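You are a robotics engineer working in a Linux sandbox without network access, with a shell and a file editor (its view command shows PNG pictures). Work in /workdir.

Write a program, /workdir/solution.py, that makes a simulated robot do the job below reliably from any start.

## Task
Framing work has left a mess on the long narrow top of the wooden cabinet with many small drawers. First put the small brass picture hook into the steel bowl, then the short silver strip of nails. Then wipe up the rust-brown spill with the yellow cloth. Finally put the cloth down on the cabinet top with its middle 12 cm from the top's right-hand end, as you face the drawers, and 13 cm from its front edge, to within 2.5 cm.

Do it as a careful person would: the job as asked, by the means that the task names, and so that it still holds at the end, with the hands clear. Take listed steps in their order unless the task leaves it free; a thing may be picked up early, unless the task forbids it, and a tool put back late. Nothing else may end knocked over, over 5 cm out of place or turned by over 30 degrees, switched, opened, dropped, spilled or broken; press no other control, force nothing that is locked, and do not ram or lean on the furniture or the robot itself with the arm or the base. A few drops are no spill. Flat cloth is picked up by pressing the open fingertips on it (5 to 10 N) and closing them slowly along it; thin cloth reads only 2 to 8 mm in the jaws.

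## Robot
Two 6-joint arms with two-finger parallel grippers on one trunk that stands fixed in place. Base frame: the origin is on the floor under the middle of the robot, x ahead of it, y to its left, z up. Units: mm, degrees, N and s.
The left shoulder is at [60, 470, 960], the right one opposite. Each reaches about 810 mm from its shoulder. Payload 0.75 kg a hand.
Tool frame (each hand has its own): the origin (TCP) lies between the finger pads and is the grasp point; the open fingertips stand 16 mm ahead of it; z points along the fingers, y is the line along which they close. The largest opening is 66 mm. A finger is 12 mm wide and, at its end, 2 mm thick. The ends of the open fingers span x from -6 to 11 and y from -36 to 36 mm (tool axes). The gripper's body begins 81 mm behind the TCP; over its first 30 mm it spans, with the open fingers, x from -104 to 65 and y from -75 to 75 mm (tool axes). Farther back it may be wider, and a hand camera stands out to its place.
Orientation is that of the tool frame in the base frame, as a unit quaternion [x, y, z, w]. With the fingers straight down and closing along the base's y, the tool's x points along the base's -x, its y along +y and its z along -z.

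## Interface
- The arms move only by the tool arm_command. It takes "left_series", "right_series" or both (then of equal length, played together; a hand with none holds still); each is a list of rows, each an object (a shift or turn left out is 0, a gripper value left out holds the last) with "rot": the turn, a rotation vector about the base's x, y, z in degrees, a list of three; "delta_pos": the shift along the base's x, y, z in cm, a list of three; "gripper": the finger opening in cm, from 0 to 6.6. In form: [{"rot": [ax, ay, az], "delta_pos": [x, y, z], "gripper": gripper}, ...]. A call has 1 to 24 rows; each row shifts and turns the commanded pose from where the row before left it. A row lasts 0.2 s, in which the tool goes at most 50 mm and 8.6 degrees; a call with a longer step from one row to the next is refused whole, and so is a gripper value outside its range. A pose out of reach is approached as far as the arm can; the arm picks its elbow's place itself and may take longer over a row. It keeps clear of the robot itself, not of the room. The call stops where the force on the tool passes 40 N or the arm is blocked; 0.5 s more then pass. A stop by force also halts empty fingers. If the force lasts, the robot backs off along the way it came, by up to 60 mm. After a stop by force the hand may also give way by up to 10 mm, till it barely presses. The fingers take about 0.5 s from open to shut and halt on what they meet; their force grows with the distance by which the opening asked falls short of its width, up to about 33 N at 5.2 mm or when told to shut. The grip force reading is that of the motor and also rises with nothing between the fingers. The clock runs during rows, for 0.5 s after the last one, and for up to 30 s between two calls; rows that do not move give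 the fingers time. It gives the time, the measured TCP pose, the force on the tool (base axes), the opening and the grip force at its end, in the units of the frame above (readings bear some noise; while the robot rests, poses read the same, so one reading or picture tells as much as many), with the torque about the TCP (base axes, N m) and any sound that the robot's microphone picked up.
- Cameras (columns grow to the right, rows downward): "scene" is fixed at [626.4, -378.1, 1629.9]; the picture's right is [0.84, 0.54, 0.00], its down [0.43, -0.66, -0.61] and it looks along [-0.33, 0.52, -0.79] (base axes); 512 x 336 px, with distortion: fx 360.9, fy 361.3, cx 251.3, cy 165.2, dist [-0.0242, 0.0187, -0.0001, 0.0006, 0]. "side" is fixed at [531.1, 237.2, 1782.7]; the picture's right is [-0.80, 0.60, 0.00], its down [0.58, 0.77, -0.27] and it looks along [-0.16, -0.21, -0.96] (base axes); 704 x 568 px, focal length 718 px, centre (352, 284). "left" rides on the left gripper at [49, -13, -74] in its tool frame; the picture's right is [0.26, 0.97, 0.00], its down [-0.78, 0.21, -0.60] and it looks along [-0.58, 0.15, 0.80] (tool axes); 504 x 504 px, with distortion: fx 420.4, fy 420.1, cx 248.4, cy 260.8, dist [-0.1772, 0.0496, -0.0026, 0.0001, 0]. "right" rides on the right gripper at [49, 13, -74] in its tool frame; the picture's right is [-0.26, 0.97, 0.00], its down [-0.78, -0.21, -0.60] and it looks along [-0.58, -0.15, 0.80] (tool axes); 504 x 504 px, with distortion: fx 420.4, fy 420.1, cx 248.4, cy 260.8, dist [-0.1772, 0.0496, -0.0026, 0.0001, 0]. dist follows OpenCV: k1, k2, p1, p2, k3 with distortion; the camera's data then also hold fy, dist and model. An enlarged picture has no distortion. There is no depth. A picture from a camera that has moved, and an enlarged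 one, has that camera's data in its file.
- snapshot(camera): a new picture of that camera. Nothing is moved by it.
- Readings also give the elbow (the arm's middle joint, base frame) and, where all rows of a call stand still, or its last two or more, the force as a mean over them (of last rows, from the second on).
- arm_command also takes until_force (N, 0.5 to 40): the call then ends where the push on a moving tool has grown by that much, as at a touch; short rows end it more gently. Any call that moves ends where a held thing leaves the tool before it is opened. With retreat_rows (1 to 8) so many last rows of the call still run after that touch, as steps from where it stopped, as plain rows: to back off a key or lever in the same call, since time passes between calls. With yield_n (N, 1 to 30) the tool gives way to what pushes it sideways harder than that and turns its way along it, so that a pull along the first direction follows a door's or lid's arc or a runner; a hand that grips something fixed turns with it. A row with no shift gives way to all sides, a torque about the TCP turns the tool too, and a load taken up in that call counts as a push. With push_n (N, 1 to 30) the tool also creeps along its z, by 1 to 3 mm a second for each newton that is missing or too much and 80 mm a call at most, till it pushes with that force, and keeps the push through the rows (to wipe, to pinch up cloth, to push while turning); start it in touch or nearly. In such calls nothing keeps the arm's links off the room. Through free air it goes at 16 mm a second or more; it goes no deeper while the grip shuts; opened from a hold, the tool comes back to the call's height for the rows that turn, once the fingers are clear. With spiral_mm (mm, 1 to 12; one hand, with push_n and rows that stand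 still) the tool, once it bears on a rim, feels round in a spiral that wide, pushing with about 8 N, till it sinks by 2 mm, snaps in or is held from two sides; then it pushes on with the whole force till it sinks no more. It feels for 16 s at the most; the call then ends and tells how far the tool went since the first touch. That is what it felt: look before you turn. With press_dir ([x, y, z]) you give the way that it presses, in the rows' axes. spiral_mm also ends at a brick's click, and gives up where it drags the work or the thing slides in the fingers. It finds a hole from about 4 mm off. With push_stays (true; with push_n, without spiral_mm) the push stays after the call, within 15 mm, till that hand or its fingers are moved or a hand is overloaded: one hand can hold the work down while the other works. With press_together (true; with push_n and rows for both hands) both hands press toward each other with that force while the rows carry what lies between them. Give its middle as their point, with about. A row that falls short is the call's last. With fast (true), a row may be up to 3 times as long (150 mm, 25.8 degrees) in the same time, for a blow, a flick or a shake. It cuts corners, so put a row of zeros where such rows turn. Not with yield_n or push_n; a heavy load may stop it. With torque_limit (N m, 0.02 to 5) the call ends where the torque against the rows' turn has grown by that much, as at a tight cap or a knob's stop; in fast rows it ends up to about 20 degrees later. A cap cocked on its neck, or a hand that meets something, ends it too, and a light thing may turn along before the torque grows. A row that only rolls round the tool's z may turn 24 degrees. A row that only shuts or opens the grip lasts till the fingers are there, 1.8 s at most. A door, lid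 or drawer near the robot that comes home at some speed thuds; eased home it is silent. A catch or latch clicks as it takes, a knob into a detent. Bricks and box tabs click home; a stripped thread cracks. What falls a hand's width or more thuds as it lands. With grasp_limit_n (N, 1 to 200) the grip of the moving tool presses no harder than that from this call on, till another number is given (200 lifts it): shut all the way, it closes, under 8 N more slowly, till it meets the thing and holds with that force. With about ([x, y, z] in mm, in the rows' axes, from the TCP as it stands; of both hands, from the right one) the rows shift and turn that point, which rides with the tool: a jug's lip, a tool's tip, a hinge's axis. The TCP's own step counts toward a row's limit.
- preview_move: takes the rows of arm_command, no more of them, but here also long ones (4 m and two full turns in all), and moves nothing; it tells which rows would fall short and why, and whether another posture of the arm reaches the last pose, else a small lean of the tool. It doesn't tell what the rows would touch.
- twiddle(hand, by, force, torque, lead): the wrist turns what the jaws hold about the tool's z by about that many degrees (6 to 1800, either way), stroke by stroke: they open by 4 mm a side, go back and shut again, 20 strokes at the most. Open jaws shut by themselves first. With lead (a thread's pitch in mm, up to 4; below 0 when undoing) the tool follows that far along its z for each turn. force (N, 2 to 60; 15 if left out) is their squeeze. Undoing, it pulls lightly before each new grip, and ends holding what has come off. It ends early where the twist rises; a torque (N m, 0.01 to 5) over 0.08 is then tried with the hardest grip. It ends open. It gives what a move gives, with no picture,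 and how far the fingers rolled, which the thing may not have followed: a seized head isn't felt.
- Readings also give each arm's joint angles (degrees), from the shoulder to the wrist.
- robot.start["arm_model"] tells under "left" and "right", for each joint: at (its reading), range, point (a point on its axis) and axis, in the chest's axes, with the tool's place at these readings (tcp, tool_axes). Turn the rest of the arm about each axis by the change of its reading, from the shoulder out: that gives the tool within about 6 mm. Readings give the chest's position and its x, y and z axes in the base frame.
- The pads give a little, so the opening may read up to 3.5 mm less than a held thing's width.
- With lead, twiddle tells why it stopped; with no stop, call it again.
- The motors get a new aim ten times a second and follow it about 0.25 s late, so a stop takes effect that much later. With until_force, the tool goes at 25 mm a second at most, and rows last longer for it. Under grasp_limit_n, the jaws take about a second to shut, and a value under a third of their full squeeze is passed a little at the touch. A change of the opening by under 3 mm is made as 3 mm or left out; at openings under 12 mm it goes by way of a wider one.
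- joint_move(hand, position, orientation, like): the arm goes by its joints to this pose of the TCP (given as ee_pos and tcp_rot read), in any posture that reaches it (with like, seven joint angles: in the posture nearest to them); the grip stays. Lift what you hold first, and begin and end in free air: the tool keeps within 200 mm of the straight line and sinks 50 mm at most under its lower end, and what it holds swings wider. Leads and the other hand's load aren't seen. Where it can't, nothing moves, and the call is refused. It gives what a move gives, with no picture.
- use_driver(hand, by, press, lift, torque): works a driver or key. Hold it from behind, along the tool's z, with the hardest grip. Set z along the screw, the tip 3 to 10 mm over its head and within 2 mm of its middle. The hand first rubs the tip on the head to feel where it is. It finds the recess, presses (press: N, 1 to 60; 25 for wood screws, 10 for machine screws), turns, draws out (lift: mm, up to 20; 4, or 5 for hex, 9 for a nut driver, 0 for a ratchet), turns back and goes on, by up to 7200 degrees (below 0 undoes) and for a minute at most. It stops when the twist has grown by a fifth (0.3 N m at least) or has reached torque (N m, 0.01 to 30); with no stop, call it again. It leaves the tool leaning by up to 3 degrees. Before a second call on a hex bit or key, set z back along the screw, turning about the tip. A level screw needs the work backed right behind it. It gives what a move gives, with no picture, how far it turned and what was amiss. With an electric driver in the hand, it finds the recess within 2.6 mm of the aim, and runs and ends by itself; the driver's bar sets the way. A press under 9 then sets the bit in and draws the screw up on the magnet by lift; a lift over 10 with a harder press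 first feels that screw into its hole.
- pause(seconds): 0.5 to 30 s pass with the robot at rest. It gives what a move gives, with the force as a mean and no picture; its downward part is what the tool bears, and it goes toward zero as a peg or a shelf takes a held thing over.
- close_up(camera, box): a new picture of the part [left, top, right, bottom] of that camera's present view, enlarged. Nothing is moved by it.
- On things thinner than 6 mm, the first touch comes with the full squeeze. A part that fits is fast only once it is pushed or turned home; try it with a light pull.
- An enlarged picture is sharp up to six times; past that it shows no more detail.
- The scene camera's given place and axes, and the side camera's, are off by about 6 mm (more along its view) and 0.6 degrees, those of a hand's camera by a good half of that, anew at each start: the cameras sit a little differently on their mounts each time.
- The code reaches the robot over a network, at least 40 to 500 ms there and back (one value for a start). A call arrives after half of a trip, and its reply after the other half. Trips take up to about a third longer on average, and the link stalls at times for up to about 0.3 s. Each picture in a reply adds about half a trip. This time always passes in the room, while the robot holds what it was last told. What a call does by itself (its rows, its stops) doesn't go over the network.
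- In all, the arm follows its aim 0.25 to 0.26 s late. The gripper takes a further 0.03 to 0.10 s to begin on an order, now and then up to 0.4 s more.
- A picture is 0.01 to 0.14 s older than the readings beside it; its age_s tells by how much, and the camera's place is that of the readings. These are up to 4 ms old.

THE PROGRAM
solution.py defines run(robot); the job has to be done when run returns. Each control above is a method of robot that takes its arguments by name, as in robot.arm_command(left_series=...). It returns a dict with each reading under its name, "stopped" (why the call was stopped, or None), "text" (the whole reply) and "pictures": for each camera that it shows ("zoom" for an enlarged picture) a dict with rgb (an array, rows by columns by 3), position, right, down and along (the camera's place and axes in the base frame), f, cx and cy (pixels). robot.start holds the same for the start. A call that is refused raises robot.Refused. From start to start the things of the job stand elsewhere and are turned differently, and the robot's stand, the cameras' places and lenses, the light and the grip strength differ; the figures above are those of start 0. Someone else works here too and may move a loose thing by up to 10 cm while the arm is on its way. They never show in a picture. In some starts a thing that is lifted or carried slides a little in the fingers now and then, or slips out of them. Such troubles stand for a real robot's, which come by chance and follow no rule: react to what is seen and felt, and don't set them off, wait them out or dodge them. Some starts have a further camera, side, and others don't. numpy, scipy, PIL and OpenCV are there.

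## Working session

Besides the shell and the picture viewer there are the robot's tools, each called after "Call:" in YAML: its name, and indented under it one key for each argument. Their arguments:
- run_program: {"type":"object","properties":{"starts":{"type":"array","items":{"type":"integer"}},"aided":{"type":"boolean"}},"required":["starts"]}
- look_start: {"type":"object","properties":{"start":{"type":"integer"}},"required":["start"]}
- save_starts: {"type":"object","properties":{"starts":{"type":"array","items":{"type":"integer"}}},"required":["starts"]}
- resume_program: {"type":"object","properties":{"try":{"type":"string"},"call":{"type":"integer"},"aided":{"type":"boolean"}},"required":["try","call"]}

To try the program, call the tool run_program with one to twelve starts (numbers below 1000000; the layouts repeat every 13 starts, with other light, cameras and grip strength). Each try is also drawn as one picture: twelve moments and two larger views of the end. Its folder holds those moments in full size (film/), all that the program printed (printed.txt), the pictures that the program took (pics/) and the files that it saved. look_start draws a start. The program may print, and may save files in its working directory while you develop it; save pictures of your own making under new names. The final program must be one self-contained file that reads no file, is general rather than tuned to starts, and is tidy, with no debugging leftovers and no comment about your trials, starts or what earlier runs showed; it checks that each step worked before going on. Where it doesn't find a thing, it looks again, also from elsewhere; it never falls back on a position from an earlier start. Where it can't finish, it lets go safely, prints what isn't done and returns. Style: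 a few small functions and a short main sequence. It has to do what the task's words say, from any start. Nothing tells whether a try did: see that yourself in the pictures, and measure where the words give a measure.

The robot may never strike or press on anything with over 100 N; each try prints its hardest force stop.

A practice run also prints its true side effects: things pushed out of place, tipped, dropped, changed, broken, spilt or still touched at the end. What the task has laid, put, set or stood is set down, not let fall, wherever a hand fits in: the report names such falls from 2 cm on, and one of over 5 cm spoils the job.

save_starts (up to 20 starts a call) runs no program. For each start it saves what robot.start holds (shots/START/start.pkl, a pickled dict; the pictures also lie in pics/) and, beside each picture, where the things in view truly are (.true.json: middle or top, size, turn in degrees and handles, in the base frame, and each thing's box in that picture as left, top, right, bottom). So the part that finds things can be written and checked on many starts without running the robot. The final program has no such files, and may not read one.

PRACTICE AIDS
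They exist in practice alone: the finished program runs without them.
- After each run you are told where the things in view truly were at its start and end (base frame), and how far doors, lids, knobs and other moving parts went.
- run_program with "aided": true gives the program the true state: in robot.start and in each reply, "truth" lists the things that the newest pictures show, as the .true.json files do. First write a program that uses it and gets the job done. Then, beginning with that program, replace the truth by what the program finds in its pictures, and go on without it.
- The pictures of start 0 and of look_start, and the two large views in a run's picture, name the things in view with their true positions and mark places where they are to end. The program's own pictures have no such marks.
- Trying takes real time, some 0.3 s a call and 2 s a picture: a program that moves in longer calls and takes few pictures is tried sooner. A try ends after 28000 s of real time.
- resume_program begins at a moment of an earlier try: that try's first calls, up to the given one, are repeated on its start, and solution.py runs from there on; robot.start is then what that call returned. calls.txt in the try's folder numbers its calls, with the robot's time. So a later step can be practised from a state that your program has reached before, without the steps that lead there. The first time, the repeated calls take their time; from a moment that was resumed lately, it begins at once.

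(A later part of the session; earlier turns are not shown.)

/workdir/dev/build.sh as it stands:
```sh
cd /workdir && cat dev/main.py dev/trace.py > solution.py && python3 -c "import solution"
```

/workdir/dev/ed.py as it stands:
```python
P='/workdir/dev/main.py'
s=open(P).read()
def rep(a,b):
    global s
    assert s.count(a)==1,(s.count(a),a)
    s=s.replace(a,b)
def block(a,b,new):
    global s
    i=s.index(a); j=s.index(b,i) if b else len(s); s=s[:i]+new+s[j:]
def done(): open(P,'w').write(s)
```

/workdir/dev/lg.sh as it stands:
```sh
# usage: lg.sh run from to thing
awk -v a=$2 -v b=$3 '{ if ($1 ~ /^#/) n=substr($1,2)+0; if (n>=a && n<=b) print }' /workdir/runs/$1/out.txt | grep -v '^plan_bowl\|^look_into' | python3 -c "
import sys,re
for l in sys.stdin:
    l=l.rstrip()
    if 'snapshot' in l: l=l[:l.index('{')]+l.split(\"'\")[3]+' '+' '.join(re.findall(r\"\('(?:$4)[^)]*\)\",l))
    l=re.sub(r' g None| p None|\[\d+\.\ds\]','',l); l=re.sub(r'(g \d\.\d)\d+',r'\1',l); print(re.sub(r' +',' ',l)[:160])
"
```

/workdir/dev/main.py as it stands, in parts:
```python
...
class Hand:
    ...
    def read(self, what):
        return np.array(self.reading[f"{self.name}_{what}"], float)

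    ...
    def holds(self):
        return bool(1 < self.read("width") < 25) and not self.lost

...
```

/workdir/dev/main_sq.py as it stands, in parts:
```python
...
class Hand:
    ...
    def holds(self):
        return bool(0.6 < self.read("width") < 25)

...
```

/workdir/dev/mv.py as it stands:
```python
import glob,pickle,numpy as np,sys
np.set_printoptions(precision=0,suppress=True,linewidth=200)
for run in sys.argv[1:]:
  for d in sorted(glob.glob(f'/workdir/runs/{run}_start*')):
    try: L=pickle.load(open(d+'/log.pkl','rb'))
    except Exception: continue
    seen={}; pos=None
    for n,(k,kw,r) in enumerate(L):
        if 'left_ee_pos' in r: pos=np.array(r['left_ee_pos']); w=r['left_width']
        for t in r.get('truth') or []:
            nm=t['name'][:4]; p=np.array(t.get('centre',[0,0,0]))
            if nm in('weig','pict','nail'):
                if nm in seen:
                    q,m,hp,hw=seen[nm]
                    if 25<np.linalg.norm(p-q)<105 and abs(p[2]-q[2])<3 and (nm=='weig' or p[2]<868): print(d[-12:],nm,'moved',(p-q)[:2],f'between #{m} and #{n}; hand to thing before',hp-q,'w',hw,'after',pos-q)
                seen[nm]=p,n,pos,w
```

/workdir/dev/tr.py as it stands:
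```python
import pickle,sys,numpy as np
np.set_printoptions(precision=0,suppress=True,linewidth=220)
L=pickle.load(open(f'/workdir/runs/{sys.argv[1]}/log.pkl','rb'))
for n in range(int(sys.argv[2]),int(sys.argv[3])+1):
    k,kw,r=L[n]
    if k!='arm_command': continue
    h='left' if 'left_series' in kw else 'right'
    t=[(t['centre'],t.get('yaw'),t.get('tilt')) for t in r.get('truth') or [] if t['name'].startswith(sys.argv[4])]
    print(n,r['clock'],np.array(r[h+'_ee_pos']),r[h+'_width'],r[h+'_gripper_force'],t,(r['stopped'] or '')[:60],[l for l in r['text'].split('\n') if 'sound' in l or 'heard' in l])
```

```bash
cd /workdir; python3 - <<'E'
exec(open('/workdir/dev/ed.py').read())
rep("""bool(1 < self.read("width") < 25)""","""bool(0.6 < self.read("width") < 25)""")
done()
E
sh dev/build.sh
```

```text
(no output)
```

Call:
run_program:
  starts: [412,417,419,421,430,434]
  aided: true

```text
start 412: the program ran to its end; ended at 173 s after 113 calls; force stops 0; side effects: none; picture: runs/038_start412/film.png
truly, at the start (base frame, mm): picture hook middle [431.0, 102.0, 865.0], turned 17.0 degrees; weighing bowl middle [587.0, 189.0, 888.0], turned 48.0 degrees; nail strip middle [444.0, 34.0, 863.0], turned -59.0 degrees; chamois cloth middle [543.0, -173.0, 859.0], its own corners [[465.0, -90.0, 864.0], [460.0, -246.0, 859.0], [617.0, -254.0, 860.0], [622.0, -96.0, 859.0]], 100% lying open; glaze library top top [540.0, 450.0, 858.0], turned -90.0 degrees; deep teal drawer middle [497.0, 55.0, 780.0], slid to 0.0 (shut 0.0, open 172.0); deep cream drawer middle [497.0, -103.0, 780.0], slid to 0.0 (shut 0.0, open 172.0); deep black drawer middle [497.0, 213.0, 780.0], slid to 0.0 (shut 0.0, open 172.0); deep grey drawer middle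 [497.0, -261.0, 780.0], slid to 0.0 (shut 0.0, open 172.0)
truly, at the end (base frame, mm): picture hook middle [590.0, 207.0, 871.0], turned -30.0 degrees; weighing bowl middle [584.0, 193.0, 888.0], turned 46.0 degrees; nail strip middle [576.0, 188.0, 869.0], turned -28.0 degrees; chamois cloth middle [542.0, -239.0, 861.0], its own corners [[459.0, -169.0, 861.0], [463.0, -314.0, 862.0], [617.0, -316.0, 859.0], [615.0, -159.0, 859.0]], 98% lying open; glaze library top top [540.0, 450.0, 858.0], turned -90.0 degrees; deep teal drawer middle [497.0, 55.0, 780.0], slid to 0.0 (shut 0.0, open 172.0); deep black drawer middle [497.0, 213.0, 780.0], slid to 0.0 (shut 0.0, open 172.0); deep grey drawer middle [497.0, -261.0, 780.0], slid to 0.0 (shut 0.0, open 172.0); deep cream drawer middle [497.0, -103.0, 780.0], slid to 0.0 (shut 0.0, open 172.0)
truly, parts that move: deep teal drawer slides from 0 (shut) to 172 (open) mm: 0 at the start, 0 to 0 on the way, 0 at the end; deep cream drawer slides from 0 (shut) to 172 (open) mm: 0 at the start, 0 to 0 on the way, 0 at the end; deep black drawer slides from 0 (shut) to 172 (open) mm: 0 at the start, 0 to 0 on the way, 0 at the end; deep grey drawer slides from 0 (shut) to 172 (open) mm: 0 at the start, 0 to 0 on the way, 0 at the end; mid grey drawer slides from 0 (shut) to 172 (open) mm: 0 at the start, 0 to 0 on the way, 0 at the end; mid cream drawer slides from 0 (shut) to 172 (open) mm: 0 at the start, 0 to 0 on the way, 0 at the end; deep red drawer slides from 0 (shut) to 172 (open) mm: 0 at the start, 0 to 0 on the way, 0 at the end; mid teal drawer slides from 0 (shut) to 172 (open) mm: 0 at the start, 0 to 0 on the way, 0 at the end
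All done.

start 417: the program ran to its end; ended at 210 s after 129 calls; force stops 0; side effects: none; picture: runs/038_start417/film.png
truly, at the start (base frame, mm): picture hook middle [473.0, 122.0, 865.0], turned 140.0 degrees; weighing bowl middle [577.0, 275.0, 888.0], turned 91.0 degrees; nail strip middle [423.0, 54.0, 863.0], turned -111.0 degrees; chamois cloth middle [543.0, -123.0, 859.0], its own corners [[465.0, -40.0, 864.0], [460.0, -196.0, 859.0], [617.0, -204.0, 860.0], [622.0, -46.0, 859.0]], 100% lying open; glaze library top top [540.0, 500.0, 858.0], turned -90.0 degrees; deep cream drawer middle [497.0, -53.0, 780.0], slid to 0.0 (shut 0.0, open 172.0); deep teal drawer middle [497.0, 105.0, 780.0], slid to 0.0 (shut 0.0, open 172.0); deep grey drawer middle [497.0, -211.0, 780.0], slid to 0.0 (shut 0.0, open 172.0); deep black drawer middle [497.0, 263.0, 780.0], slid to 0.0 (shut 0.0, open 172.0)
truly, at the end (base frame, mm): picture hook middle [560.0, 289.0, 871.0], turned 163.0 degrees; weighing bowl middle [561.0, 274.0, 888.0], turned 95.0 degrees; nail strip middle [548.0, 270.0, 869.0], turned -12.0 degrees; chamois cloth middle [543.0, -186.0, 864.0], its own corners [[451.0, -134.0, 862.0], [482.0, -268.0, 887.0], [622.0, -250.0, 859.0], [602.0, -95.0, 859.0]], 92% lying open; glaze library top top [540.0, 500.0, 858.0], turned -90.0 degrees; deep teal drawer middle [497.0, 105.0, 780.0], slid to 0.0 (shut 0.0, open 172.0); deep grey drawer middle [497.0, -211.0, 780.0], slid to 0.0 (shut 0.0, open 172.0); deep cream drawer middle [497.0, -53.0, 780.0], slid to 0.0 (shut 0.0, open 172.0); deep black drawer middle [497.0, 263.0, 780.0], slid to 0.0 (shut 0.0, open 172.0)
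truly, parts that move: deep cream drawer slides from 0 (shut) to 172 (open) mm: 0 at the start, 0 to 0 on the way, 0 at the end; deep teal drawer slides from 0 (shut) to 172 (open) mm: 0 at the start, 0 to 0 on the way, 0 at the end; deep grey drawer slides from 0 (shut) to 172 (open) mm: 0 at the start, 0 to 0 on the way, 0 at the end; deep black drawer slides from 0 (shut) to 172 (open) mm: 0 at the start, 0 to 0 on the way, 0 at the end; mid grey drawer slides from 0 (shut) to 172 (open) mm: 0 at the start, 0 to 0 on the way, 0 at the end; mid cream drawer slides from 0 (shut) to 172 (open) mm: 0 at the start, 0 to 0 on the way, 0 at the end; mid teal drawer slides from 0 (shut) to 172 (open) mm: 0 at the start, 0 to 0 on the way, 0 at the end; mid black drawer slides from 0 (shut) to 172 (open) mm: 0 at the start, 0 to 0 on the way, 0 at the end
All done.

start 419: the program ran to its end; ended at 207 s after 125 calls; force stops 0; side effects: none; picture: runs/038_start419/film.png
truly, at the start (base frame, mm): picture hook middle [465.0, 173.0, 865.0], turned 0.0 degrees; weighing bowl middle [476.0, 282.0, 888.0], turned -44.0 degrees; nail strip middle [481.0, 12.0, 863.0], turned -57.0 degrees; chamois cloth middle [543.0, -123.0, 859.0], its own corners [[465.0, -40.0, 864.0], [460.0, -196.0, 859.0], [617.0, -204.0, 860.0], [622.0, -47.0, 859.0]], 100% lying open; deep cream drawer middle [497.0, -53.0, 780.0], slid to 0.0 (shut 0.0, open 172.0); deep teal drawer middle [497.0, 105.0, 780.0], slid to 0.0 (shut 0.0, open 172.0); deep grey drawer middle [497.0, -211.0, 780.0], slid to 0.0 (shut 0.0, open 172.0); deep black drawer middle [497.0, 263.0, 780.0], slid to 0.0 (shut 0.0, open 172.0)
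truly, at the end (base frame, mm): picture hook middle [476.0, 294.0, 871.0], turned -25.0 degrees; weighing bowl middle [475.0, 283.0, 888.0], turned -42.0 degrees; nail strip middle [471.0, 270.0, 869.0], turned -27.0 degrees; chamois cloth middle [535.0, -193.0, 860.0], its own corners [[467.0, -104.0, 863.0], [444.0, -257.0, 859.0], [600.0, -280.0, 860.0], [620.0, -125.0, 859.0]], 100% lying open; deep teal drawer middle [497.0, 105.0, 780.0], slid to 0.0 (shut 0.0, open 172.0); deep grey drawer middle [497.0, -211.0, 780.0], slid to 0.0 (shut 0.0, open 172.0); deep black drawer middle [497.0, 263.0, 780.0], slid to 0.0 (shut 0.0, open 172.0); deep cream drawer middle [497.0, -53.0, 780.0], slid to 0.0 (shut 0.0, open 172.0)
truly, parts that move: deep cream drawer slides from 0 (shut) to 172 (open) mm: 0 at the start, 0 to 0 on the way, 0 at the end; deep teal drawer slides from 0 (shut) to 172 (open) mm: 0 at the start, 0 to 0 on the way, 0 at the end; deep grey drawer slides from 0 (shut) to 172 (open) mm: 0 at the start, 0 to 0 on the way, 0 at the end; deep black drawer slides from 0 (shut) to 172 (open) mm: 0 at the start, 0 to 0 on the way, 0 at the end; mid grey drawer slides from 0 (shut) to 172 (open) mm: 0 at the start, 0 to 0 on the way, 0 at the end; mid cream drawer slides from 0 (shut) to 172 (open) mm: 0 at the start, 0 to 0 on the way, 0 at the end; mid teal drawer slides from 0 (shut) to 172 (open) mm: 0 at the start, 0 to 0 on the way, 0 at the end; mid black drawer slides from 0 (shut) to 172 (open) mm: 0 at the start, 0 to 0 on the way, 0 at the end
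All done.

start 421: the program ran to its end; ended at 215 s after 116 calls; force stops 0; side effects: none; picture: runs/038_start421/film.png
truly, at the start (base frame, mm): picture hook middle [380.0, 231.0, 865.0], turned 40.0 degrees; weighing bowl middle [533.0, 204.0, 888.0], turned -17.0 degrees; nail strip middle [386.0, -9.0, 863.0], turned 50.0 degrees; chamois cloth middle [493.0, -123.0, 859.0], its own corners [[415.0, -40.0, 864.0], [410.0, -196.0, 859.0], [567.0, -204.0, 860.0], [572.0, -47.0, 859.0]], 100% lying open; glaze library top top [490.0, 500.0, 858.0], turned -90.0 degrees; deep cream drawer middle [447.0, -53.0, 780.0], slid to 0.0 (shut 0.0, open 172.0); deep teal drawer middle [447.0, 105.0, 780.0], slid to 0.0 (shut 0.0, open 172.0); deep grey drawer middle [447.0, -211.0, 780.0], slid to 0.0 (shut 0.0, open 172.0); deep black drawer middle [447.0, 263.0, 780.0], slid to 0.0 (shut 0.0, open 172.0); mid cream drawer middle [447.0, -53.0, 687.0], slid to 0.0 (shut 0.0, open 172.0)
truly, at the end (base frame, mm): picture hook middle [532.0, 225.0, 871.0], turned -30.0 degrees; weighing bowl middle [535.0, 208.0, 888.0], turned -17.0 degrees; nail strip middle [531.0, 199.0, 869.0], turned 151.0 degrees; chamois cloth middle [492.0, -195.0, 862.0], its own corners [[441.0, -100.0, 863.0], [397.0, -250.0, 859.0], [549.0, -286.0, 860.0], [576.0, -131.0, 867.0]], 97% lying open; glaze library top top [490.0, 500.0, 858.0], turned -90.0 degrees; deep teal drawer middle [447.0, 105.0, 780.0], slid to 0.0 (shut 0.0, open 172.0); deep grey drawer middle [447.0, -211.0, 780.0], slid to 0.0 (shut 0.0, open 172.0); deep black drawer middle [447.0, 263.0, 780.0], slid to 0.0 (shut 0.0, open 172.0); deep cream drawer middle [447.0, -53.0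, 780.0], slid to 0.0 (shut 0.0, open 172.0); mid teal drawer middle [447.0, 105.0, 687.0], slid to 0.0 (shut 0.0, open 172.0)
truly, parts that move: deep cream drawer slides from 0 (shut) to 172 (open) mm: 0 at the start, 0 to 0 on the way, 0 at the end; deep teal drawer slides from 0 (shut) to 172 (open) mm: 0 at the start, 0 to 0 on the way, 0 at the end; deep grey drawer slides from 0 (shut) to 172 (open) mm: 0 at the start, 0 to 0 on the way, 0 at the end; deep black drawer slides from 0 (shut) to 172 (open) mm: 0 at the start, 0 to 0 on the way, 0 at the end; mid cream drawer slides from 0 (shut) to 172 (open) mm: 0 at the start, 0 to 0 on the way, 0 at the end; mid grey drawer slides from 0 (shut) to 172 (open) mm: 0 at the start, 0 to 0 on the way, 0 at the end; mid teal drawer slides from 0 (shut) to 172 (open) mm: 0 at the start, 0 to 0 on the way, 0 at the end; mid black drawer slides from 0 (shut) to 172 (open) mm: 0 at the start, 0 to 0 on the way, 0 at the end
All done.

start 430: the program ran to its end; ended at 212 s after 122 calls; force stops 0; side effects: none; picture: runs/038_start430/film.png
truly, at the start (base frame, mm): picture hook middle [473.0, 122.0, 865.0], turned 140.0 degrees; weighing bowl middle [577.0, 275.0, 888.0], turned 91.0 degrees; nail strip middle [423.0, 54.0, 863.0], turned -111.0 degrees; chamois cloth middle [543.0, -123.0, 859.0], its own corners [[465.0, -40.0, 864.0], [460.0, -196.0, 859.0], [617.0, -204.0, 860.0], [622.0, -47.0, 859.0]], 100% lying open; glaze library top top [540.0, 500.0, 858.0], turned -90.0 degrees; deep cream drawer middle [497.0, -53.0, 780.0], slid to 0.0 (shut 0.0, open 172.0); deep grey drawer middle [497.0, -211.0, 780.0], slid to 0.0 (shut 0.0, open 172.0); deep teal drawer middle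 [497.0, 105.0, 780.0], slid to 0.0 (shut 0.0, open 172.0); deep black drawer middle [497.0, 263.0, 780.0], slid to 0.0 (shut 0.0, open 172.0)
truly, at the end (base frame, mm): picture hook middle [565.0, 286.0, 871.0], turned 161.0 degrees; weighing bowl middle [563.0, 266.0, 888.0], turned 96.0 degrees; nail strip middle [563.0, 262.0, 869.0], turned -23.0 degrees; chamois cloth middle [544.0, -183.0, 862.0], its own corners [[458.0, -116.0, 861.0], [470.0, -258.0, 876.0], [619.0, -258.0, 859.0], [615.0, -101.0, 859.0]], 97% lying open; glaze library top top [540.0, 500.0, 858.0], turned -90.0 degrees; deep teal drawer middle [497.0, 105.0, 780.0], slid to 0.0 (shut 0.0, open 172.0); deep grey drawer middle [497.0, -211.0, 780.0], slid to 0.0 (shut 0.0, open 172.0); deep black drawer middle [497.0, 263.0, 780.0], slid to 0.0 (shut 0.0, open 172.0); deep cream drawer middle [497.0, -53.0, 780.0], slid to 0.0 (shut 0.0, open 172.0)
truly, parts that move: deep cream drawer slides from 0 (shut) to 172 (open) mm: 0 at the start, 0 to 0 on the way, 0 at the end; deep grey drawer slides from 0 (shut) to 172 (open) mm: 0 at the start, 0 to 0 on the way, 0 at the end; deep teal drawer slides from 0 (shut) to 172 (open) mm: 0 at the start, 0 to 0 on the way, 0 at the end; deep black drawer slides from 0 (shut) to 172 (open) mm: 0 at the start, 0 to 0 on the way, 0 at the end; mid grey drawer slides from 0 (shut) to 172 (open) mm: 0 at the start, 0 to 0 on the way, 0 at the end; mid cream drawer slides from 0 (shut) to 172 (open) mm: 0 at the start, 0 to 0 on the way, 0 at the end; mid teal drawer slides from 0 (shut) to 172 (open) mm: 0 at the start, 0 to 0 on the way, 0 at the end; mid black drawer slides from 0 (shut) to 172 (open) mm: 0 at the start, 0 to 0 on the way, 0 at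 the end
All done.

start 434: the program ran to its end; ended at 298 s after 193 calls; force stops 0; side effects: none; picture: runs/038_start434/film.png
truly, at the start (base frame, mm): picture hook middle [380.0, 231.0, 865.0], turned 40.0 degrees; weighing bowl middle [533.0, 204.0, 888.0], turned -17.0 degrees; nail strip middle [386.0, -9.0, 863.0], turned 50.0 degrees; chamois cloth middle [493.0, -123.0, 859.0], its own corners [[415.0, -40.0, 864.0], [410.0, -196.0, 859.0], [567.0, -204.0, 860.0], [572.0, -47.0, 859.0]], 100% lying open; glaze library top top [490.0, 500.0, 858.0], turned -90.0 degrees; deep teal drawer middle [447.0, 105.0, 780.0], slid to 0.0 (shut 0.0, open 172.0); deep cream drawer middle [447.0, -53.0, 780.0], slid to 0.0 (shut 0.0, open 172.0); deep grey drawer middle [447.0, -211.0, 780.0], slid to 0.0 (shut 0.0, open 172.0); deep black drawer middle [447.0, 263.0, 780.0], slid to 0.0 (shut 0.0, open 172.0)
truly, at the end (base frame, mm): picture hook middle [542.0, 223.0, 866.0], turned 151.0 degrees; weighing bowl middle [537.0, 210.0, 888.0], turned -15.0 degrees; nail strip middle [532.0, 203.0, 869.0], turned 151.0 degrees; chamois cloth middle [491.0, -192.0, 864.0], its own corners [[435.0, -101.0, 863.0], [402.0, -254.0, 859.0], [557.0, -275.0, 859.0], [564.0, -122.0, 880.0]], 93% lying open; glaze library top top [490.0, 500.0, 858.0], turned -90.0 degrees; deep teal drawer middle [447.0, 105.0, 780.0], slid to 0.0 (shut 0.0, open 172.0); deep black drawer middle [447.0, 263.0, 780.0], slid to 0.0 (shut 0.0, open 172.0); deep cream drawer middle [447.0, -53.0, 780.0], slid to 0.0 (shut 0.0, open 172.0); deep grey drawer middle [447.0, -211.0, 780.0], slid to 0.0 (shut 0.0, open 172.0); mid teal drawer middle [447.0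, 105.0, 687.0], slid to 0.0 (shut 0.0, open 172.0)
truly, parts that move: deep teal drawer slides from 0 (shut) to 172 (open) mm: 0 at the start, 0 to 0 on the way, 0 at the end; deep cream drawer slides from 0 (shut) to 172 (open) mm: 0 at the start, 0 to 0 on the way, 0 at the end; deep grey drawer slides from 0 (shut) to 172 (open) mm: 0 at the start, 0 to 0 on the way, 0 at the end; deep black drawer slides from 0 (shut) to 172 (open) mm: 0 at the start, 0 to 0 on the way, 0 at the end; mid grey drawer slides from 0 (shut) to 172 (open) mm: 0 at the start, 0 to 0 on the way, 0 at the end; mid cream drawer slides from 0 (shut) to 172 (open) mm: 0 at the start, 0 to 0 on the way, 0 at the end; mid teal drawer slides from 0 (shut) to 172 (open) mm: 0 at the start, 0 to 0 on the way, 0 at the end; mid black drawer slides from 0 (shut) to 172 (open) mm: 0 at the start, 0 to 0 on the way, 0 at the end
All done.
```

```bash
cd /workdir; python3 dev/sm.py 038 | grep top; python3 dev/mv.py 038; sh dev/lg.sh 038_start434 28 100 pict | cut -c1-140 | grep -v "n8 d" | head -90
```

```text
412(9) top[ 1. -4. -3.] 0.1 258.2 stops 0 |B .38 .51 .46 .47 .43 |H .84 .89 .83 |N .89 .76 .74 |in .83 .74 |pinch 1 wipes 1 cloth [1. 1.]
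417(1) top[ 5. -0.  6.] 0.8 259.0 stops 0 |B .16x .49 .52 .49 .52 .53 |H .76 .80 .88 |N .85 .64 .79 .81 |in .73 .77 |pinch 1 wipes 1 cloth [-1.  9.]
419(3) top[-1. -5. -2.] -0.4 267.5 stops 0 |B .33 .59 .77 .53 .73 |H .86 .85 .65 |N .88 .89 .83 .87 |in .85 .78 |pinch 1 wipes 1 cloth [-1. -5.]
421(5) top[-6. -1.  4.] -1.0 261.8 stops 0 |B .36 .49 .43 .48 .51 |H .86 .90 .78 |N .90 .86 .65 |in .85 .81 |pinch 1 wipes 1 cloth [  6. -14.]
430(1) top[ 0. -1.  8.] 0.7 258.2 stops 0 |B .16x .38 .49 .51 .50 .54 |H .77 .79 .87 |N .86 .67 .81 |in .69 .80 |pinch 1 wipes 1 cloth [ 1. 10.]
434(5) top[-6. -5. -2.] -1.2 261.5 stops 4 |B .32 .54 .48 .52 .45 .49 .46 .44 .49 |H .87 .82 .79 .76 .93 .94 .86 |N .90 .64 .51 .45 .00x .22x .54 .00x .77 .79 .74 .47 |in .00x .88 .12x .75 |pinch 1 wipes 1 cloth [  6. -10.]
 #28 t31.3 l n3 d [ 0.9 1.3 -60.8] -> [377.9 225. 900.5] [34.4 -1.6 0.5] F [ 2 -1 5] w 65.9
 #29 t32.6 l n3 d [0 0 0] g 3.0 -> [378.1 225.6 898.7] [34.7 -1.6 0.3] F [-2 2 2] w 29.9
 #30 snapshot left ('pictu', [380.0, 231.0, 865.0], 40.0, 0)
0.82 find_small (View, pictu) => ([390.5 237.6 855.8], 38.83) 
 #31 t34.8 l n1 d [ 12.8 11.8 -15. ] -> [386.6 239. 881.4] [34.2 0.7 -0.3] F [-10 6 0] w 29.9
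 #32 t35.6 l n1 d [ 3.8 -1.2 -9.7] -> [394.2 236.1 874.8] [33.4 -0.7 0.2] F [ 0 -2 5] w 29.9
 #35 snapshot left ('pictu', [380.0, 231.0, 865.0], 40.0, 0)
0.79 find_small (View, pictu) => ([386.4 231.7 855.8], 38.83) 
 #36 t42.2 l n2 d [ 0. 0. 35.] -> [390.1 239. 887.2] [33.5 1.4 -0.8] F [ 0 0 -9] w 29.9
 #37 t43.0 l n1 d [ 0. 0. 17.6] -> [390.9 238.7 904.1] [33.4 1.3 -0.9] F [ 0 0 -8] w 29.9
 #38 t43.9 l n1 d [-4.9 -6.8 -6.3] -> [389.6 231. 902.7] [34.1 -0.1 0.5] F [14 -9 0] w 29.9
 #39 t44.7 l n1 d [ -3.1 0.8 -16.9] -> [386.6 231.7 891.5] [34.2 -0.9 0.5] F [ 8 -7 2] w 29.9
 #43 snapshot left ('pictu', [380.0, 231.0, 865.0], 40.0, 0)
0.76 find_small (View, pictu) => ([384.4 229.8 855.8], 38.83) 
straddle (left, pictu, ([390.5 237.6 855.8], 38.83), [34. 0. 0.]) => True 
 #44 t54.3 l n6 d [0 0 0] g 0.0 -> [387.4 231.7 869.8] [34.2 -1.8 0.6] F [-1 1 5] w 13.0
 #45 t55.6 l n1 d [0 0 0] -> [387.5 231.5 869.8] [34.1 -1.9 0.5] F [-1 1 5] w 13.7
 #46 t56.4 l n1 d [ 0. 0. 20.9] -> [382.3 235. 873.6] [34.1 0.2 -0.1] F [ 0 1 -9] w 13.7
 #47 t57.1 l n1 d [ 0. 0. 17.2] -> [383.6 234.2 891. ] [34.1 0.1 -0. ] F [ 0 1 -9] w 13.7
pick_up (left, pictu, ([387.4 231.7 855.8], 38.83)) => True 
 #48 t58.3 l n3 d [ 0. 0. 64.7] -> [385.2 232.7 955. ] [34.2 0.1 -0. ] F [ 1 0 -7] w 13.7
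 #49 t60.8 l n10 d [126.7 -14.2 10.7] -> [459.6 221.5 974.5] [-3.3 -1.7 -0. ] F [2 0 0] w 0.0 stopped in row 6 (left hand): the held thing l
 #50 t62.2 l n4 d [53. -5.7 -8.8] -> [510.3 214. 968.5] [-29.1 -0.7 0.3] F [-18 9 -5] w 0.0
 #51 snapshot left ('pictu', [402.0, 251.0, 860.0], 95.0, 163)
0.54 find_bowl (View) => [546.8 199.4 855.8] 
 #52 t64.1 l n3 d [0 0 0] g 2.3 -> [511.9 215.2 968.6] [-29.6 -0.6 0.2] F [-7 5 0] w 22.7
set_in_bowl (left, pictu) => False 
 #53 t65.5 l n3 d [0 0 0] g 6.6 -> [512.1 215.4 968.5] [-29.6 -0.5 0.1] F [-7 5 -1] w 65.9
 #54 t66.3 l n1 d [ 4.1 0.9 -2.8] -> [513.9 215.5 965.7] [-29.2 -0.3 -0. ] F [-18 9 -4] w 65.9
 #55 snapshot left ('pictu', [402.0, 251.0, 860.0], 95.0, 163)
0.48 find_bowl (View) => [544.8 199.5 855.8] 
0.00 lies_in_bowl (View, pictu) => False 
 #56 t69.2 l n3 d [0 0 0] g 6.6 -> [514.5 215.5 965.3] [-29.2 -0.3 -0. ] F [-14 7 -2] w 65.9
 #58 snapshot left ('pictu', [402.0, 251.0, 860.0], 95.0, 163)
0.93 find_small (View, pictu) => ([410.8 249.2 855.8], 88.83) 
plan_grip (left, pictu, ([410.8 249.2 855.8], 88.83)) => (30.08, [-87.2 0. 0. ]) 
 #59 t75.1 l n11 d [ 79.4 36.7 -140.3] -> [404.9 262.7 966. ] [-86.6 -0.7 1.4] F [0 0 5] w 65.9
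 #60 t76.3 l n3 d [ 5.2 -1.9 -75.2] -> [411.5 262.9 891.3] [-87.3 -0.5 -0. ] F [2 0 6] w 65.9
 #61 t79.3 l n3 d [0 0 0] g 3.0 -> [411. 262.3 888.1] [-87.6 -0.2 -0.1] F [-1 0 2] w 29.5
 #62 snapshot left ('pictu', [402.0, 251.0, 860.0], 95.0, 163)
0.94 find_small (View, pictu) => ([405.5 237.3 855.8], 93.83) 
 #63 t81.4 l n1 d [ -5.6 -25. -4.4] -> [401.3 241.2 881.8] [-87.1 -0.6 -0.6] F [-11 7 1] w 29.5
 #64 t82.3 l n1 d [ 4. -3.7 -10.1] -> [406. 237.1 872.5] [-87. 0.1 0. ] F [-8 7 1] w 29.5
 #67 snapshot left ('pictu', [402.0, 251.0, 860.0], 95.0, 163)
0.86 find_small (View, pictu) => ([404.7 243.3 855.8], 93.83) 
straddle (left, pictu, ([405.5 237.3 855.8], 93.83), [-87.2 0. 0. ]) => True 
 #68 t90.3 l n6 d [0 0 0] g 0.0 -> [408.3 235.4 869.3] [-86.9 0.5 0.2] F [-2 2 10] w 13.0
 #69 t91.6 l n1 d [0 0 0] -> [408.6 235.5 869.3] [-86.9 0.5 0.1] F [-1 3 10] w 13.7
 #70 t92.3 l n1 d [ 0. 0. 21.4] -> [405.1 237. 873.7] [-86.9 -0.8 -0.9] F [-1 1 -7] w 13.7
 #71 t93.1 l n1 d [ 0. 0. 17.1] -> [405.2 237. 889. ] [-86.8 -1. -1.1] F [ 0 0 -9] w 14.0
pick_up (left, pictu, ([410.8 249.2 855.8], 88.83)) => True 
 #72 t94.3 l n3 d [ 0. 0. 66.7] -> [407.6 235. 955.7] [-86.8 -1. -1.1] F [ 1 0 -8] w 13.7
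 #73 t96.7 l n9 d [103.5 -20.2 9.9] -> [513.5 215.4 978. ] [-30. 1.9 0.9] F [-18 9 -5] w 13.7
 #74 snapshot left ('pictu', [501.0, 223.0, 969.0], 150.0, 163)
0.52 find_bowl (View) => [545.8 200.4 855.8] 
 #75 t98.3 l n2 d [ 38.7 -4.2 -22.2] -> [552.3 211. 954.7] [-28.5 0.5 0.8] F [-21 10 -5] w 13.7
 #76 t99.1 l n1 d [ -0.3 -0. -28.9] -> [554. 210.9 926.3] [-28.9 -0.2 0.9] F [ 8 -4 5] w 13.7
 #77 snapshot left ('pictu', [540.0, 218.0, 916.0], 151.0, 163)
bowl_has_moved (View) => False 
 #78 t100.8 l n4 d [ -2.1 -0.1 -48.5] -> [551.8 211.4 883.1] [-28.8 -0.3 1.5] F [ 3 -2 4] w 13.7
 #81 t106.3 l n3 d [0 0 0] g 2.3 -> [552.3 210.9 876. ] [-29.2 -0.3 1.7] F [-10 4 2] w 22.3
set_in_bowl (left, pictu) => True 
 #82 t107.5 l n3 d [ 0. 0. 79.7] -> [550.3 212.2 935.7] [-29.1 -0.2 -0.5] F [-8 5 -6] w 22.3
 #83 t108.3 l n1 d [ 0. 0. 20.1] -> [550.4 212. 958.8] [-29.2 -0.2 -0.3] F [-10 6 -5] w 22.3
 #84 t109.7 l n3 d [0 0 0] g 6.6 -> [550.3 212. 960.3] [-29.2 -0.2 -0.3] F [-12 6 -6] w 65.5
 #85 t110.6 l n2 d [-35.2 5.4 5.4] -> [518.3 216.5 960.4] [-28.7 -0.1 -0.6] F [ 21 -10 3] w 65.5
 #86 snapshot left ('pictu', [542.0, 221.0, 866.0], 151.0, 163)
0.45 find_bowl (View) => [549.8 202.4 855.8] 
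0.88 lies_in_bowl (View, pictu) => True 
put_in_bowl (left, pictu) => None 
 #87 t114.8 l n9 d [-200.8 -106.7 128.9] -> [ 321.7 107.6 1092.7] [-15.3 1.8 8.5] F [ 0 -1 -7] w 65.5
 #88 snapshot left ('pictu', [542.0, 221.0, 866.0], 151.0, 163)
0.90 find_small (View, strip) => ([388.3 -19.4 855.8], 48.83) 
plan_grip (left, strip, ([388.3 -19.4 855.8], 48.83)) => (28.50, [-121.1 0. 15. ]) 
 #89 t120.4 l n16 d [ 82.4 -110.9 -137.7] -> [389.8 -4.9 967.4] [-120.9 -2.5 16.4] F [-18 19 -5] w 65.5
 #90 t121.6 l n3 d [ 4. -4.2 -76.4] -> [396. -10. 896.2] [-121.4 -0. 15.9] F [ 2 -2 4] w 65.5
 #91 t124.5 l n3 d [0 0 0] g 2.8 -> [394.9 -9.3 889.3] [-121.5 -0.3 15.4] F [-4 5 1] w 29.5
 #92 snapshot left ('pictu', [542.0, 221.0, 866.0], 151.0, 163)
0.64 find_small (View, strip) => ([382.1 -29.3 855.8], 53.83) 
 #93 t127.1 l n1 d [-15.6 -24.2 -4.2] -> [379.3 -32. 886.6] [-121.4 0.1 14.9] F [-15 19 0] w 29.5
 #94 t127.9 l n1 d [ 0.2 -1.4 -13.5] -> [381.6 -35. 877.9] [-121.1 0.4 15. ] F [ 3 -3 5] w 29.5
 #97 snapshot left ('pictu', [542.0, 221.0, 866.0], 151.0, 163)
0.51 find_small (View, strip) => ([388.4 -15.4 855.8], 58.83) 
 #98 t135.0 l n2 d [ 0. 0. 33.6] -> [378.8 -33.2 893.3] [-120.7 -0.8 14.6] F [-9 13 -4] w 29.5
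 #99 t135.7 l n1 d [ 0. 0. 16.3] -> [378.8 -33.3 907.1] [-120.8 -1.1 14.6] F [-8 10 -5] w 29.5
 #100 t136.5 l n1 d [ 7. 14. -3.3] -> [384. -20.8 896. ] [-121.4 -1. 14.5] F [ 19 -23 0] w 29.5
```

```bash
cd /workdir; sh dev/lg.sh 038_start434 100 160 nail | cut -c1-135 | grep -v "n8 d\|snapshot" | head -70; python3 dev/tr.py 038_start434 100 150 nail | cut -c1-100 | awk '{k=$9 $10 $11 $12 $13} k!=p{print} {p=k}'
```

```text
 #100 t136.5 l n1 d [ 7. 14. -3.3] -> [384. -20.8 896. ] [-121.4 -1. 14.5] F [ 19 -23 0] w 29.5
 #101 t137.3 l n1 d [ 1.8 1.6 -4.2] -> [386.7 -19.3 891.9] [-121.2 0.2 14.8] F [ 17 -22 0] w 29.5
0.45 find_small (View, strip) => ([389.4 -12.4 855.8], 58.83) 
straddle (left, strip, ([382.1 -29.3 855.8], 53.83), [-121.1 0. 15. ]) => True 
 #106 t148.0 l n6 d [0 0 0] g 0.0 -> [388.2 -20.1 876.1] [-120.8 2. 16.2] F [ 9 -10 8] w 11.2
 #107 t148.8 l n1 d [0 0 0] -> [388.4 -20.3 876.1] [-120.7 2.1 16.2] F [ 9 -11 8] w 11.5
pick_up (left, strip, ([388.3 -19.4 855.8], 48.83)) => True 
 #108 t151.0 l n3 d [ 0. 0. 79.7] -> [388.3 -18.5 932.8] [-121. 0.3 15. ] F [0 0 0] w 0.0 stopped in row 3 (left hand): the held thing 
 #109 t151.8 l n1 d [ 0. 0. 23.] -> [388.3 -18.5 957.1] [-121.1 0.3 15.2] F [-13 17 -5] w 0.0
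 #110 t155.2 l n14 d [121.1 233.9 9.1] -> [515.9 217.4 955.2] [-28.9 1.5 9.8] F [-3 2 -7] w 0.0
0.49 find_bowl (View) => [552.8 199.3 855.8] 
 #112 t157.2 l n3 d [0 0 0] g 2.1 -> [516.5 217.7 956. ] [-28.5 1.6 9.8] F [ 4 -4 -3] w 20.9
set_in_bowl (left, strip) => False 
 #113 t158.6 l n3 d [0 0 0] g 6.6 -> [516.7 217.7 956.4] [-28.5 1.5 10. ] F [ 5 -3 -2] w 65.9
 #114 t159.3 l n1 d [ 5.6 -1.2 9.4] -> [522.5 216.7 972.3] [-28.9 0.3 10.8] F [-10 4 -5] w 65.9
0.46 find_bowl (View) => [552.8 201.3 855.8] 
0.12 lies_in_bowl (View, strip) => False 
 #116 t162.5 l n3 d [0 0 0] g 6.6 -> [523.2 216.6 973.9] [-28.9 0.2 11. ] F [-2 0 -3] w 65.9
0.00 find_small (View, strip) => None 
 #119 t168.1 l n5 d [ 97.9 22.4 -32.5] -> [ 423.5 252.7 1074.9] [-44.3 -1. -7. ] F [-14 8 -9] w 65.9
0.22 find_small (View, strip) => None 
 #121 t171.6 l n7 d [ -86.9 -138.8 -76.3] -> [342.8 110.9 990.6] [-50.3 0.4 10. ] F [ 10 -12 2] w 65.9
0.54 find_small (View, strip) => ([ 530. -180.3 855.8], 83.83) 
plan_grip (left, strip, ([ 530. -180.3 855.8], 83.83)) => (30.43, [-74.1 12. 40. ]) 
 #123 t176.2 l n12 d [ 182.5 -272.4 -40.3] -> [ 492.6 -121.9 967.6] [-69.9 10. 36.6] F [-8 10 0] w 65.9 ['left hand out of reach, appro
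 #124 t177.0 l n4 d [ 34.6 -45.9 -77.7] -> [ 493. -122.5 946.9] [-70.6 9.8 35.2] F [-3 4 0] w 65.9 ['left hand out of reach, approached
 #125 t180.8 l n3 d [0 0 0] g 3.0 -> [ 494.7 -123.2 931.6] [-71. 9.5 34.7] F [ 1 -3 -6] w 29.9
0.00 find_small (View, strip) => None 
pick_up (left, strip, ([ 530. -180.3 855.8], 83.83)) => False 
 #127 t183.4 l n1 d [ 0. 0. 24.2] -> [ 493.8 -122.2 935.7] [-71.1 9.5 34.6] F [ 0 0 -6] w 29.9 ['left hand out of reach, approached as 
 #128 t184.2 l n1 d [ 0. 0. 20.1] -> [ 493. -121.3 935.8] [-71.1 9.5 34.2] F [ 1 -2 -6] w 29.9 ['left hand out of reach, approached as 
 #129 t185.0 l n1 d [ 0. 0. 20.] -> [ 493.2 -121.1 942. ] [-71.1 9.5 34.6] F [ 0 -2 -6] w 29.9 ['left hand out of reach, approached as 
 #130 t186.4 l n3 d [0 0 0] g 6.6 -> [ 492.7 -121.6 943. ] [-71.1 9.4 34.6] F [ 0 -1 -4] w 65.9
0.77 find_small (View, strip) => ([400.7 -0.6 855.8], 38.83) 
plan_grip (left, strip, ([400.7 -0.6 855.8], 38.83)) => (28.02, [-139.1 4. 5. ]) 
 #132 t190.8 l n11 d [-74.3 122.3 17.4] -> [411.5 7.3 969.1] [-138.4 2.4 8.1] F [ 22 -24 4] w 65.9
 #133 t192.0 l n3 d [ -2.7 -0.4 -78.1] -> [406.7 11.2 889.3] [-139.6 3.7 5. ] F [ 16 -21 -1] w 65.9
 #134 t195.0 l n3 d [0 0 0] g 2.8 -> [406.5 10.5 891.5] [-139.6 4. 4.9] F [ 16 -19 0] w 28.1
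0.79 find_small (View, strip) => ([390.3 -20.4 855.8], 38.83) 
plan_grip (left, strip, ([390.3 -20.4 855.8], 38.83)) => (28.13, [-136. 4. 15.]) 
 #136 t197.6 l n3 d [ 0. 0. 64.2] -> [407.1 9.2 956.5] [-139.7 3.9 5. ] F [-4 6 -6] w 28.1
 #137 t198.6 l n2 d [ -6.6 -19.3 -1.9] -> [398.2 -10.7 972.7] [-136. 5.2 14.7] F [-17 19 -4] w 28.1
 #138 t199.9 l n3 d [ 1. -1.6 -82. ] -> [399.9 -13.8 895.4] [-135.8 5.1 15.2] F [-2 1 4] w 28.1
 #139 t201.1 l n3 d [0 0 0] g 3.2 -> [399. -13.3 893.2] [-135.8 4.7 15.2] F [-9 10 0] w 31.0
0.74 find_small (View, strip) => ([391.3 -20.4 855.8], 43.83) 
 #141 t203.5 l n1 d [-11.2 -10.6 -8.1] -> [388.3 -21.4 883.2] [-135.9 3.6 15.1] F [-15 18 -2] w 31.0
 #142 t204.2 l n1 d [ -0.7 -2.3 -10.2] -> [390.3 -25.3 877.5] [-135.8 4.6 15.1] F [ 2 -3 5] w 31.0
0.47 find_small (View, strip) => ([397.5 -9.6 855.8], 43.83) 
straddle (left, strip, ([391.3 -20.4 855.8], 43.83), [-136. 4. 15.]) => True 
 #145 t210.3 l n6 d [0 0 0] g 0.0 -> [389.3 -25.1 875.8] [-135.8 4.4 15.1] F [ 3 -1 6] w 11.2
 #146 t211.1 l n1 d [0 0 0] -> [389.2 -25.2 875.8] [-135.9 4.4 15.1] F [-7 10 2] w 11.5
 #147 t211.9 l n1 d [ 0. 0. 15.] -> [387.6 -24. 883.5] [-135.8 3.5 15. ] F [-14 18 -2] w 11.5
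pick_up (left, strip, ([400.7 -0.6 855.8], 38.83)) => True 
 #148 t213.1 l n3 d [ 0. 0. 72.2] -> [388.8 -24.7 951.3] [-136.3 3.5 14.9] F [-12 15 -6] w 11.5
 #149 t216.8 l n16 d [122.5 239.8 14.9] -> [519. 215.3 956.5] [-28.8 1.6 9.8] F [ 3 -1 -6] w 11.5
0.44 find_bowl (View) => [552.8 200.3 855.8] 
 #151 t218.5 l n2 d [ 32.7 -25.3 -0.7] -> [551.2 193.3 972.2] [-28.1 0.5 11.3] F [-17 10 -5] w 11.5
 #152 t219.4 l n2 d [ 0.7 -3.6 -46.3] -> [554.4 187.1 931.1] [-28.8 -0.4 10.4] F [ 3 -1 5] w 11.5
bowl_has_moved (View) => False 
 #154 t221.2 l n4 d [ -2.9 2.4 -53.3] -> [551. 189. 879.3] [-28.9 -0.4 9.9] F [ 3 -3 7] w 11.9
 #156 t224.7 l n3 d [0 0 0] g 2.1 -> [550.2 186.6 879.2] [-29.1 -0.3 10.1] F [ 0 -1 8] w 21.2
set_in_bowl (left, strip) => True 
 #157 t225.9 l n3 d [ 0. 0. 76.6] -> [548.4 190.2 927.3] [-28.7 0.1 7.1] F [ 0 0 -7] w 21.2
 #158 t226.7 l n1 d [ 0. 0. 28.5] -> [550.5 189.5 956. ] [-28.7 0.1 7.2] F [ 0 1 -7] w 21.2
 #159 t227.9 l n3 d [0 0 0] g 6.6 -> [550.6 189.1 959.6] [-28.7 -0. 7.2] F [-3 3 -7] w 65.9
 #160 t228.9 l n2 d [-28.5 28. 6.2] -> [524.4 215.6 969.3] [-28.7 0.1 7.3] F [ 20 -11 3] w 65.9
100 136.5 [384. -17. 901.] 29.5 0.0 [([387.0, -10.0, 863.0], 52.0, 0)]  []
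106 148.0 [388. -16. 881.] 11.2 21.9 [([390.0, -12.0, 863.0], 60.0, 4)]  []
107 148.8 [388. -16. 881.] 11.5 5.6 [([390.0, -12.0, 863.0], 59.0, 4)]  []
108 151.0 [388. -14. 938.] 0.0 17.4 [([399.0, -1.0, 863.0], 39.0, 0)] stopped in row 3 (left hand): 
109 151.8 [388. -14. 962.] 0.0 17.5 [([399.0, -1.0, 863.0], 39.0, 0)]  []
117 164.7 [ 328.  226. 1109.] 65.9 0.1 [([399.0, -1.0, 863.0], 39.0, 0)]  []
121 171.6 [335. 113. 996.] 65.9 0.1 [([399.0, -1.0, 863.0], 39.0, 0)]  []
123 176.2 [ 483. -114.  969.] 65.9 0.1 [([399.0, -1.0, 863.0], 39.0, 0)]  []
132 190.8 [412.   9. 975.] 65.9 0.0 [([399.0, -1.0, 863.0], 39.0, 0)]  []
145 210.3 [390. -21. 881.] 11.2 22.4 [([404.0, -5.0, 864.0], 43.0, 6)]  []
146 211.1 [390. -22. 881.] 11.5 5.5 [([404.0, -6.0, 864.0], 43.0, 6)]  []
147 211.9 [389. -20. 888.] 11.5 5.1 [([402.0, -5.0, 872.0], 43.0, 5)]  []
148 213.1 [390. -21. 956.] 11.5 5.5 [([404.0, -5.0, 939.0], 43.0, 5)]  []
149 216.8 [510. 215. 962.] 11.5 6.7 [([500.0, 227.0, 947.0], 151.0, 6)]  []
```

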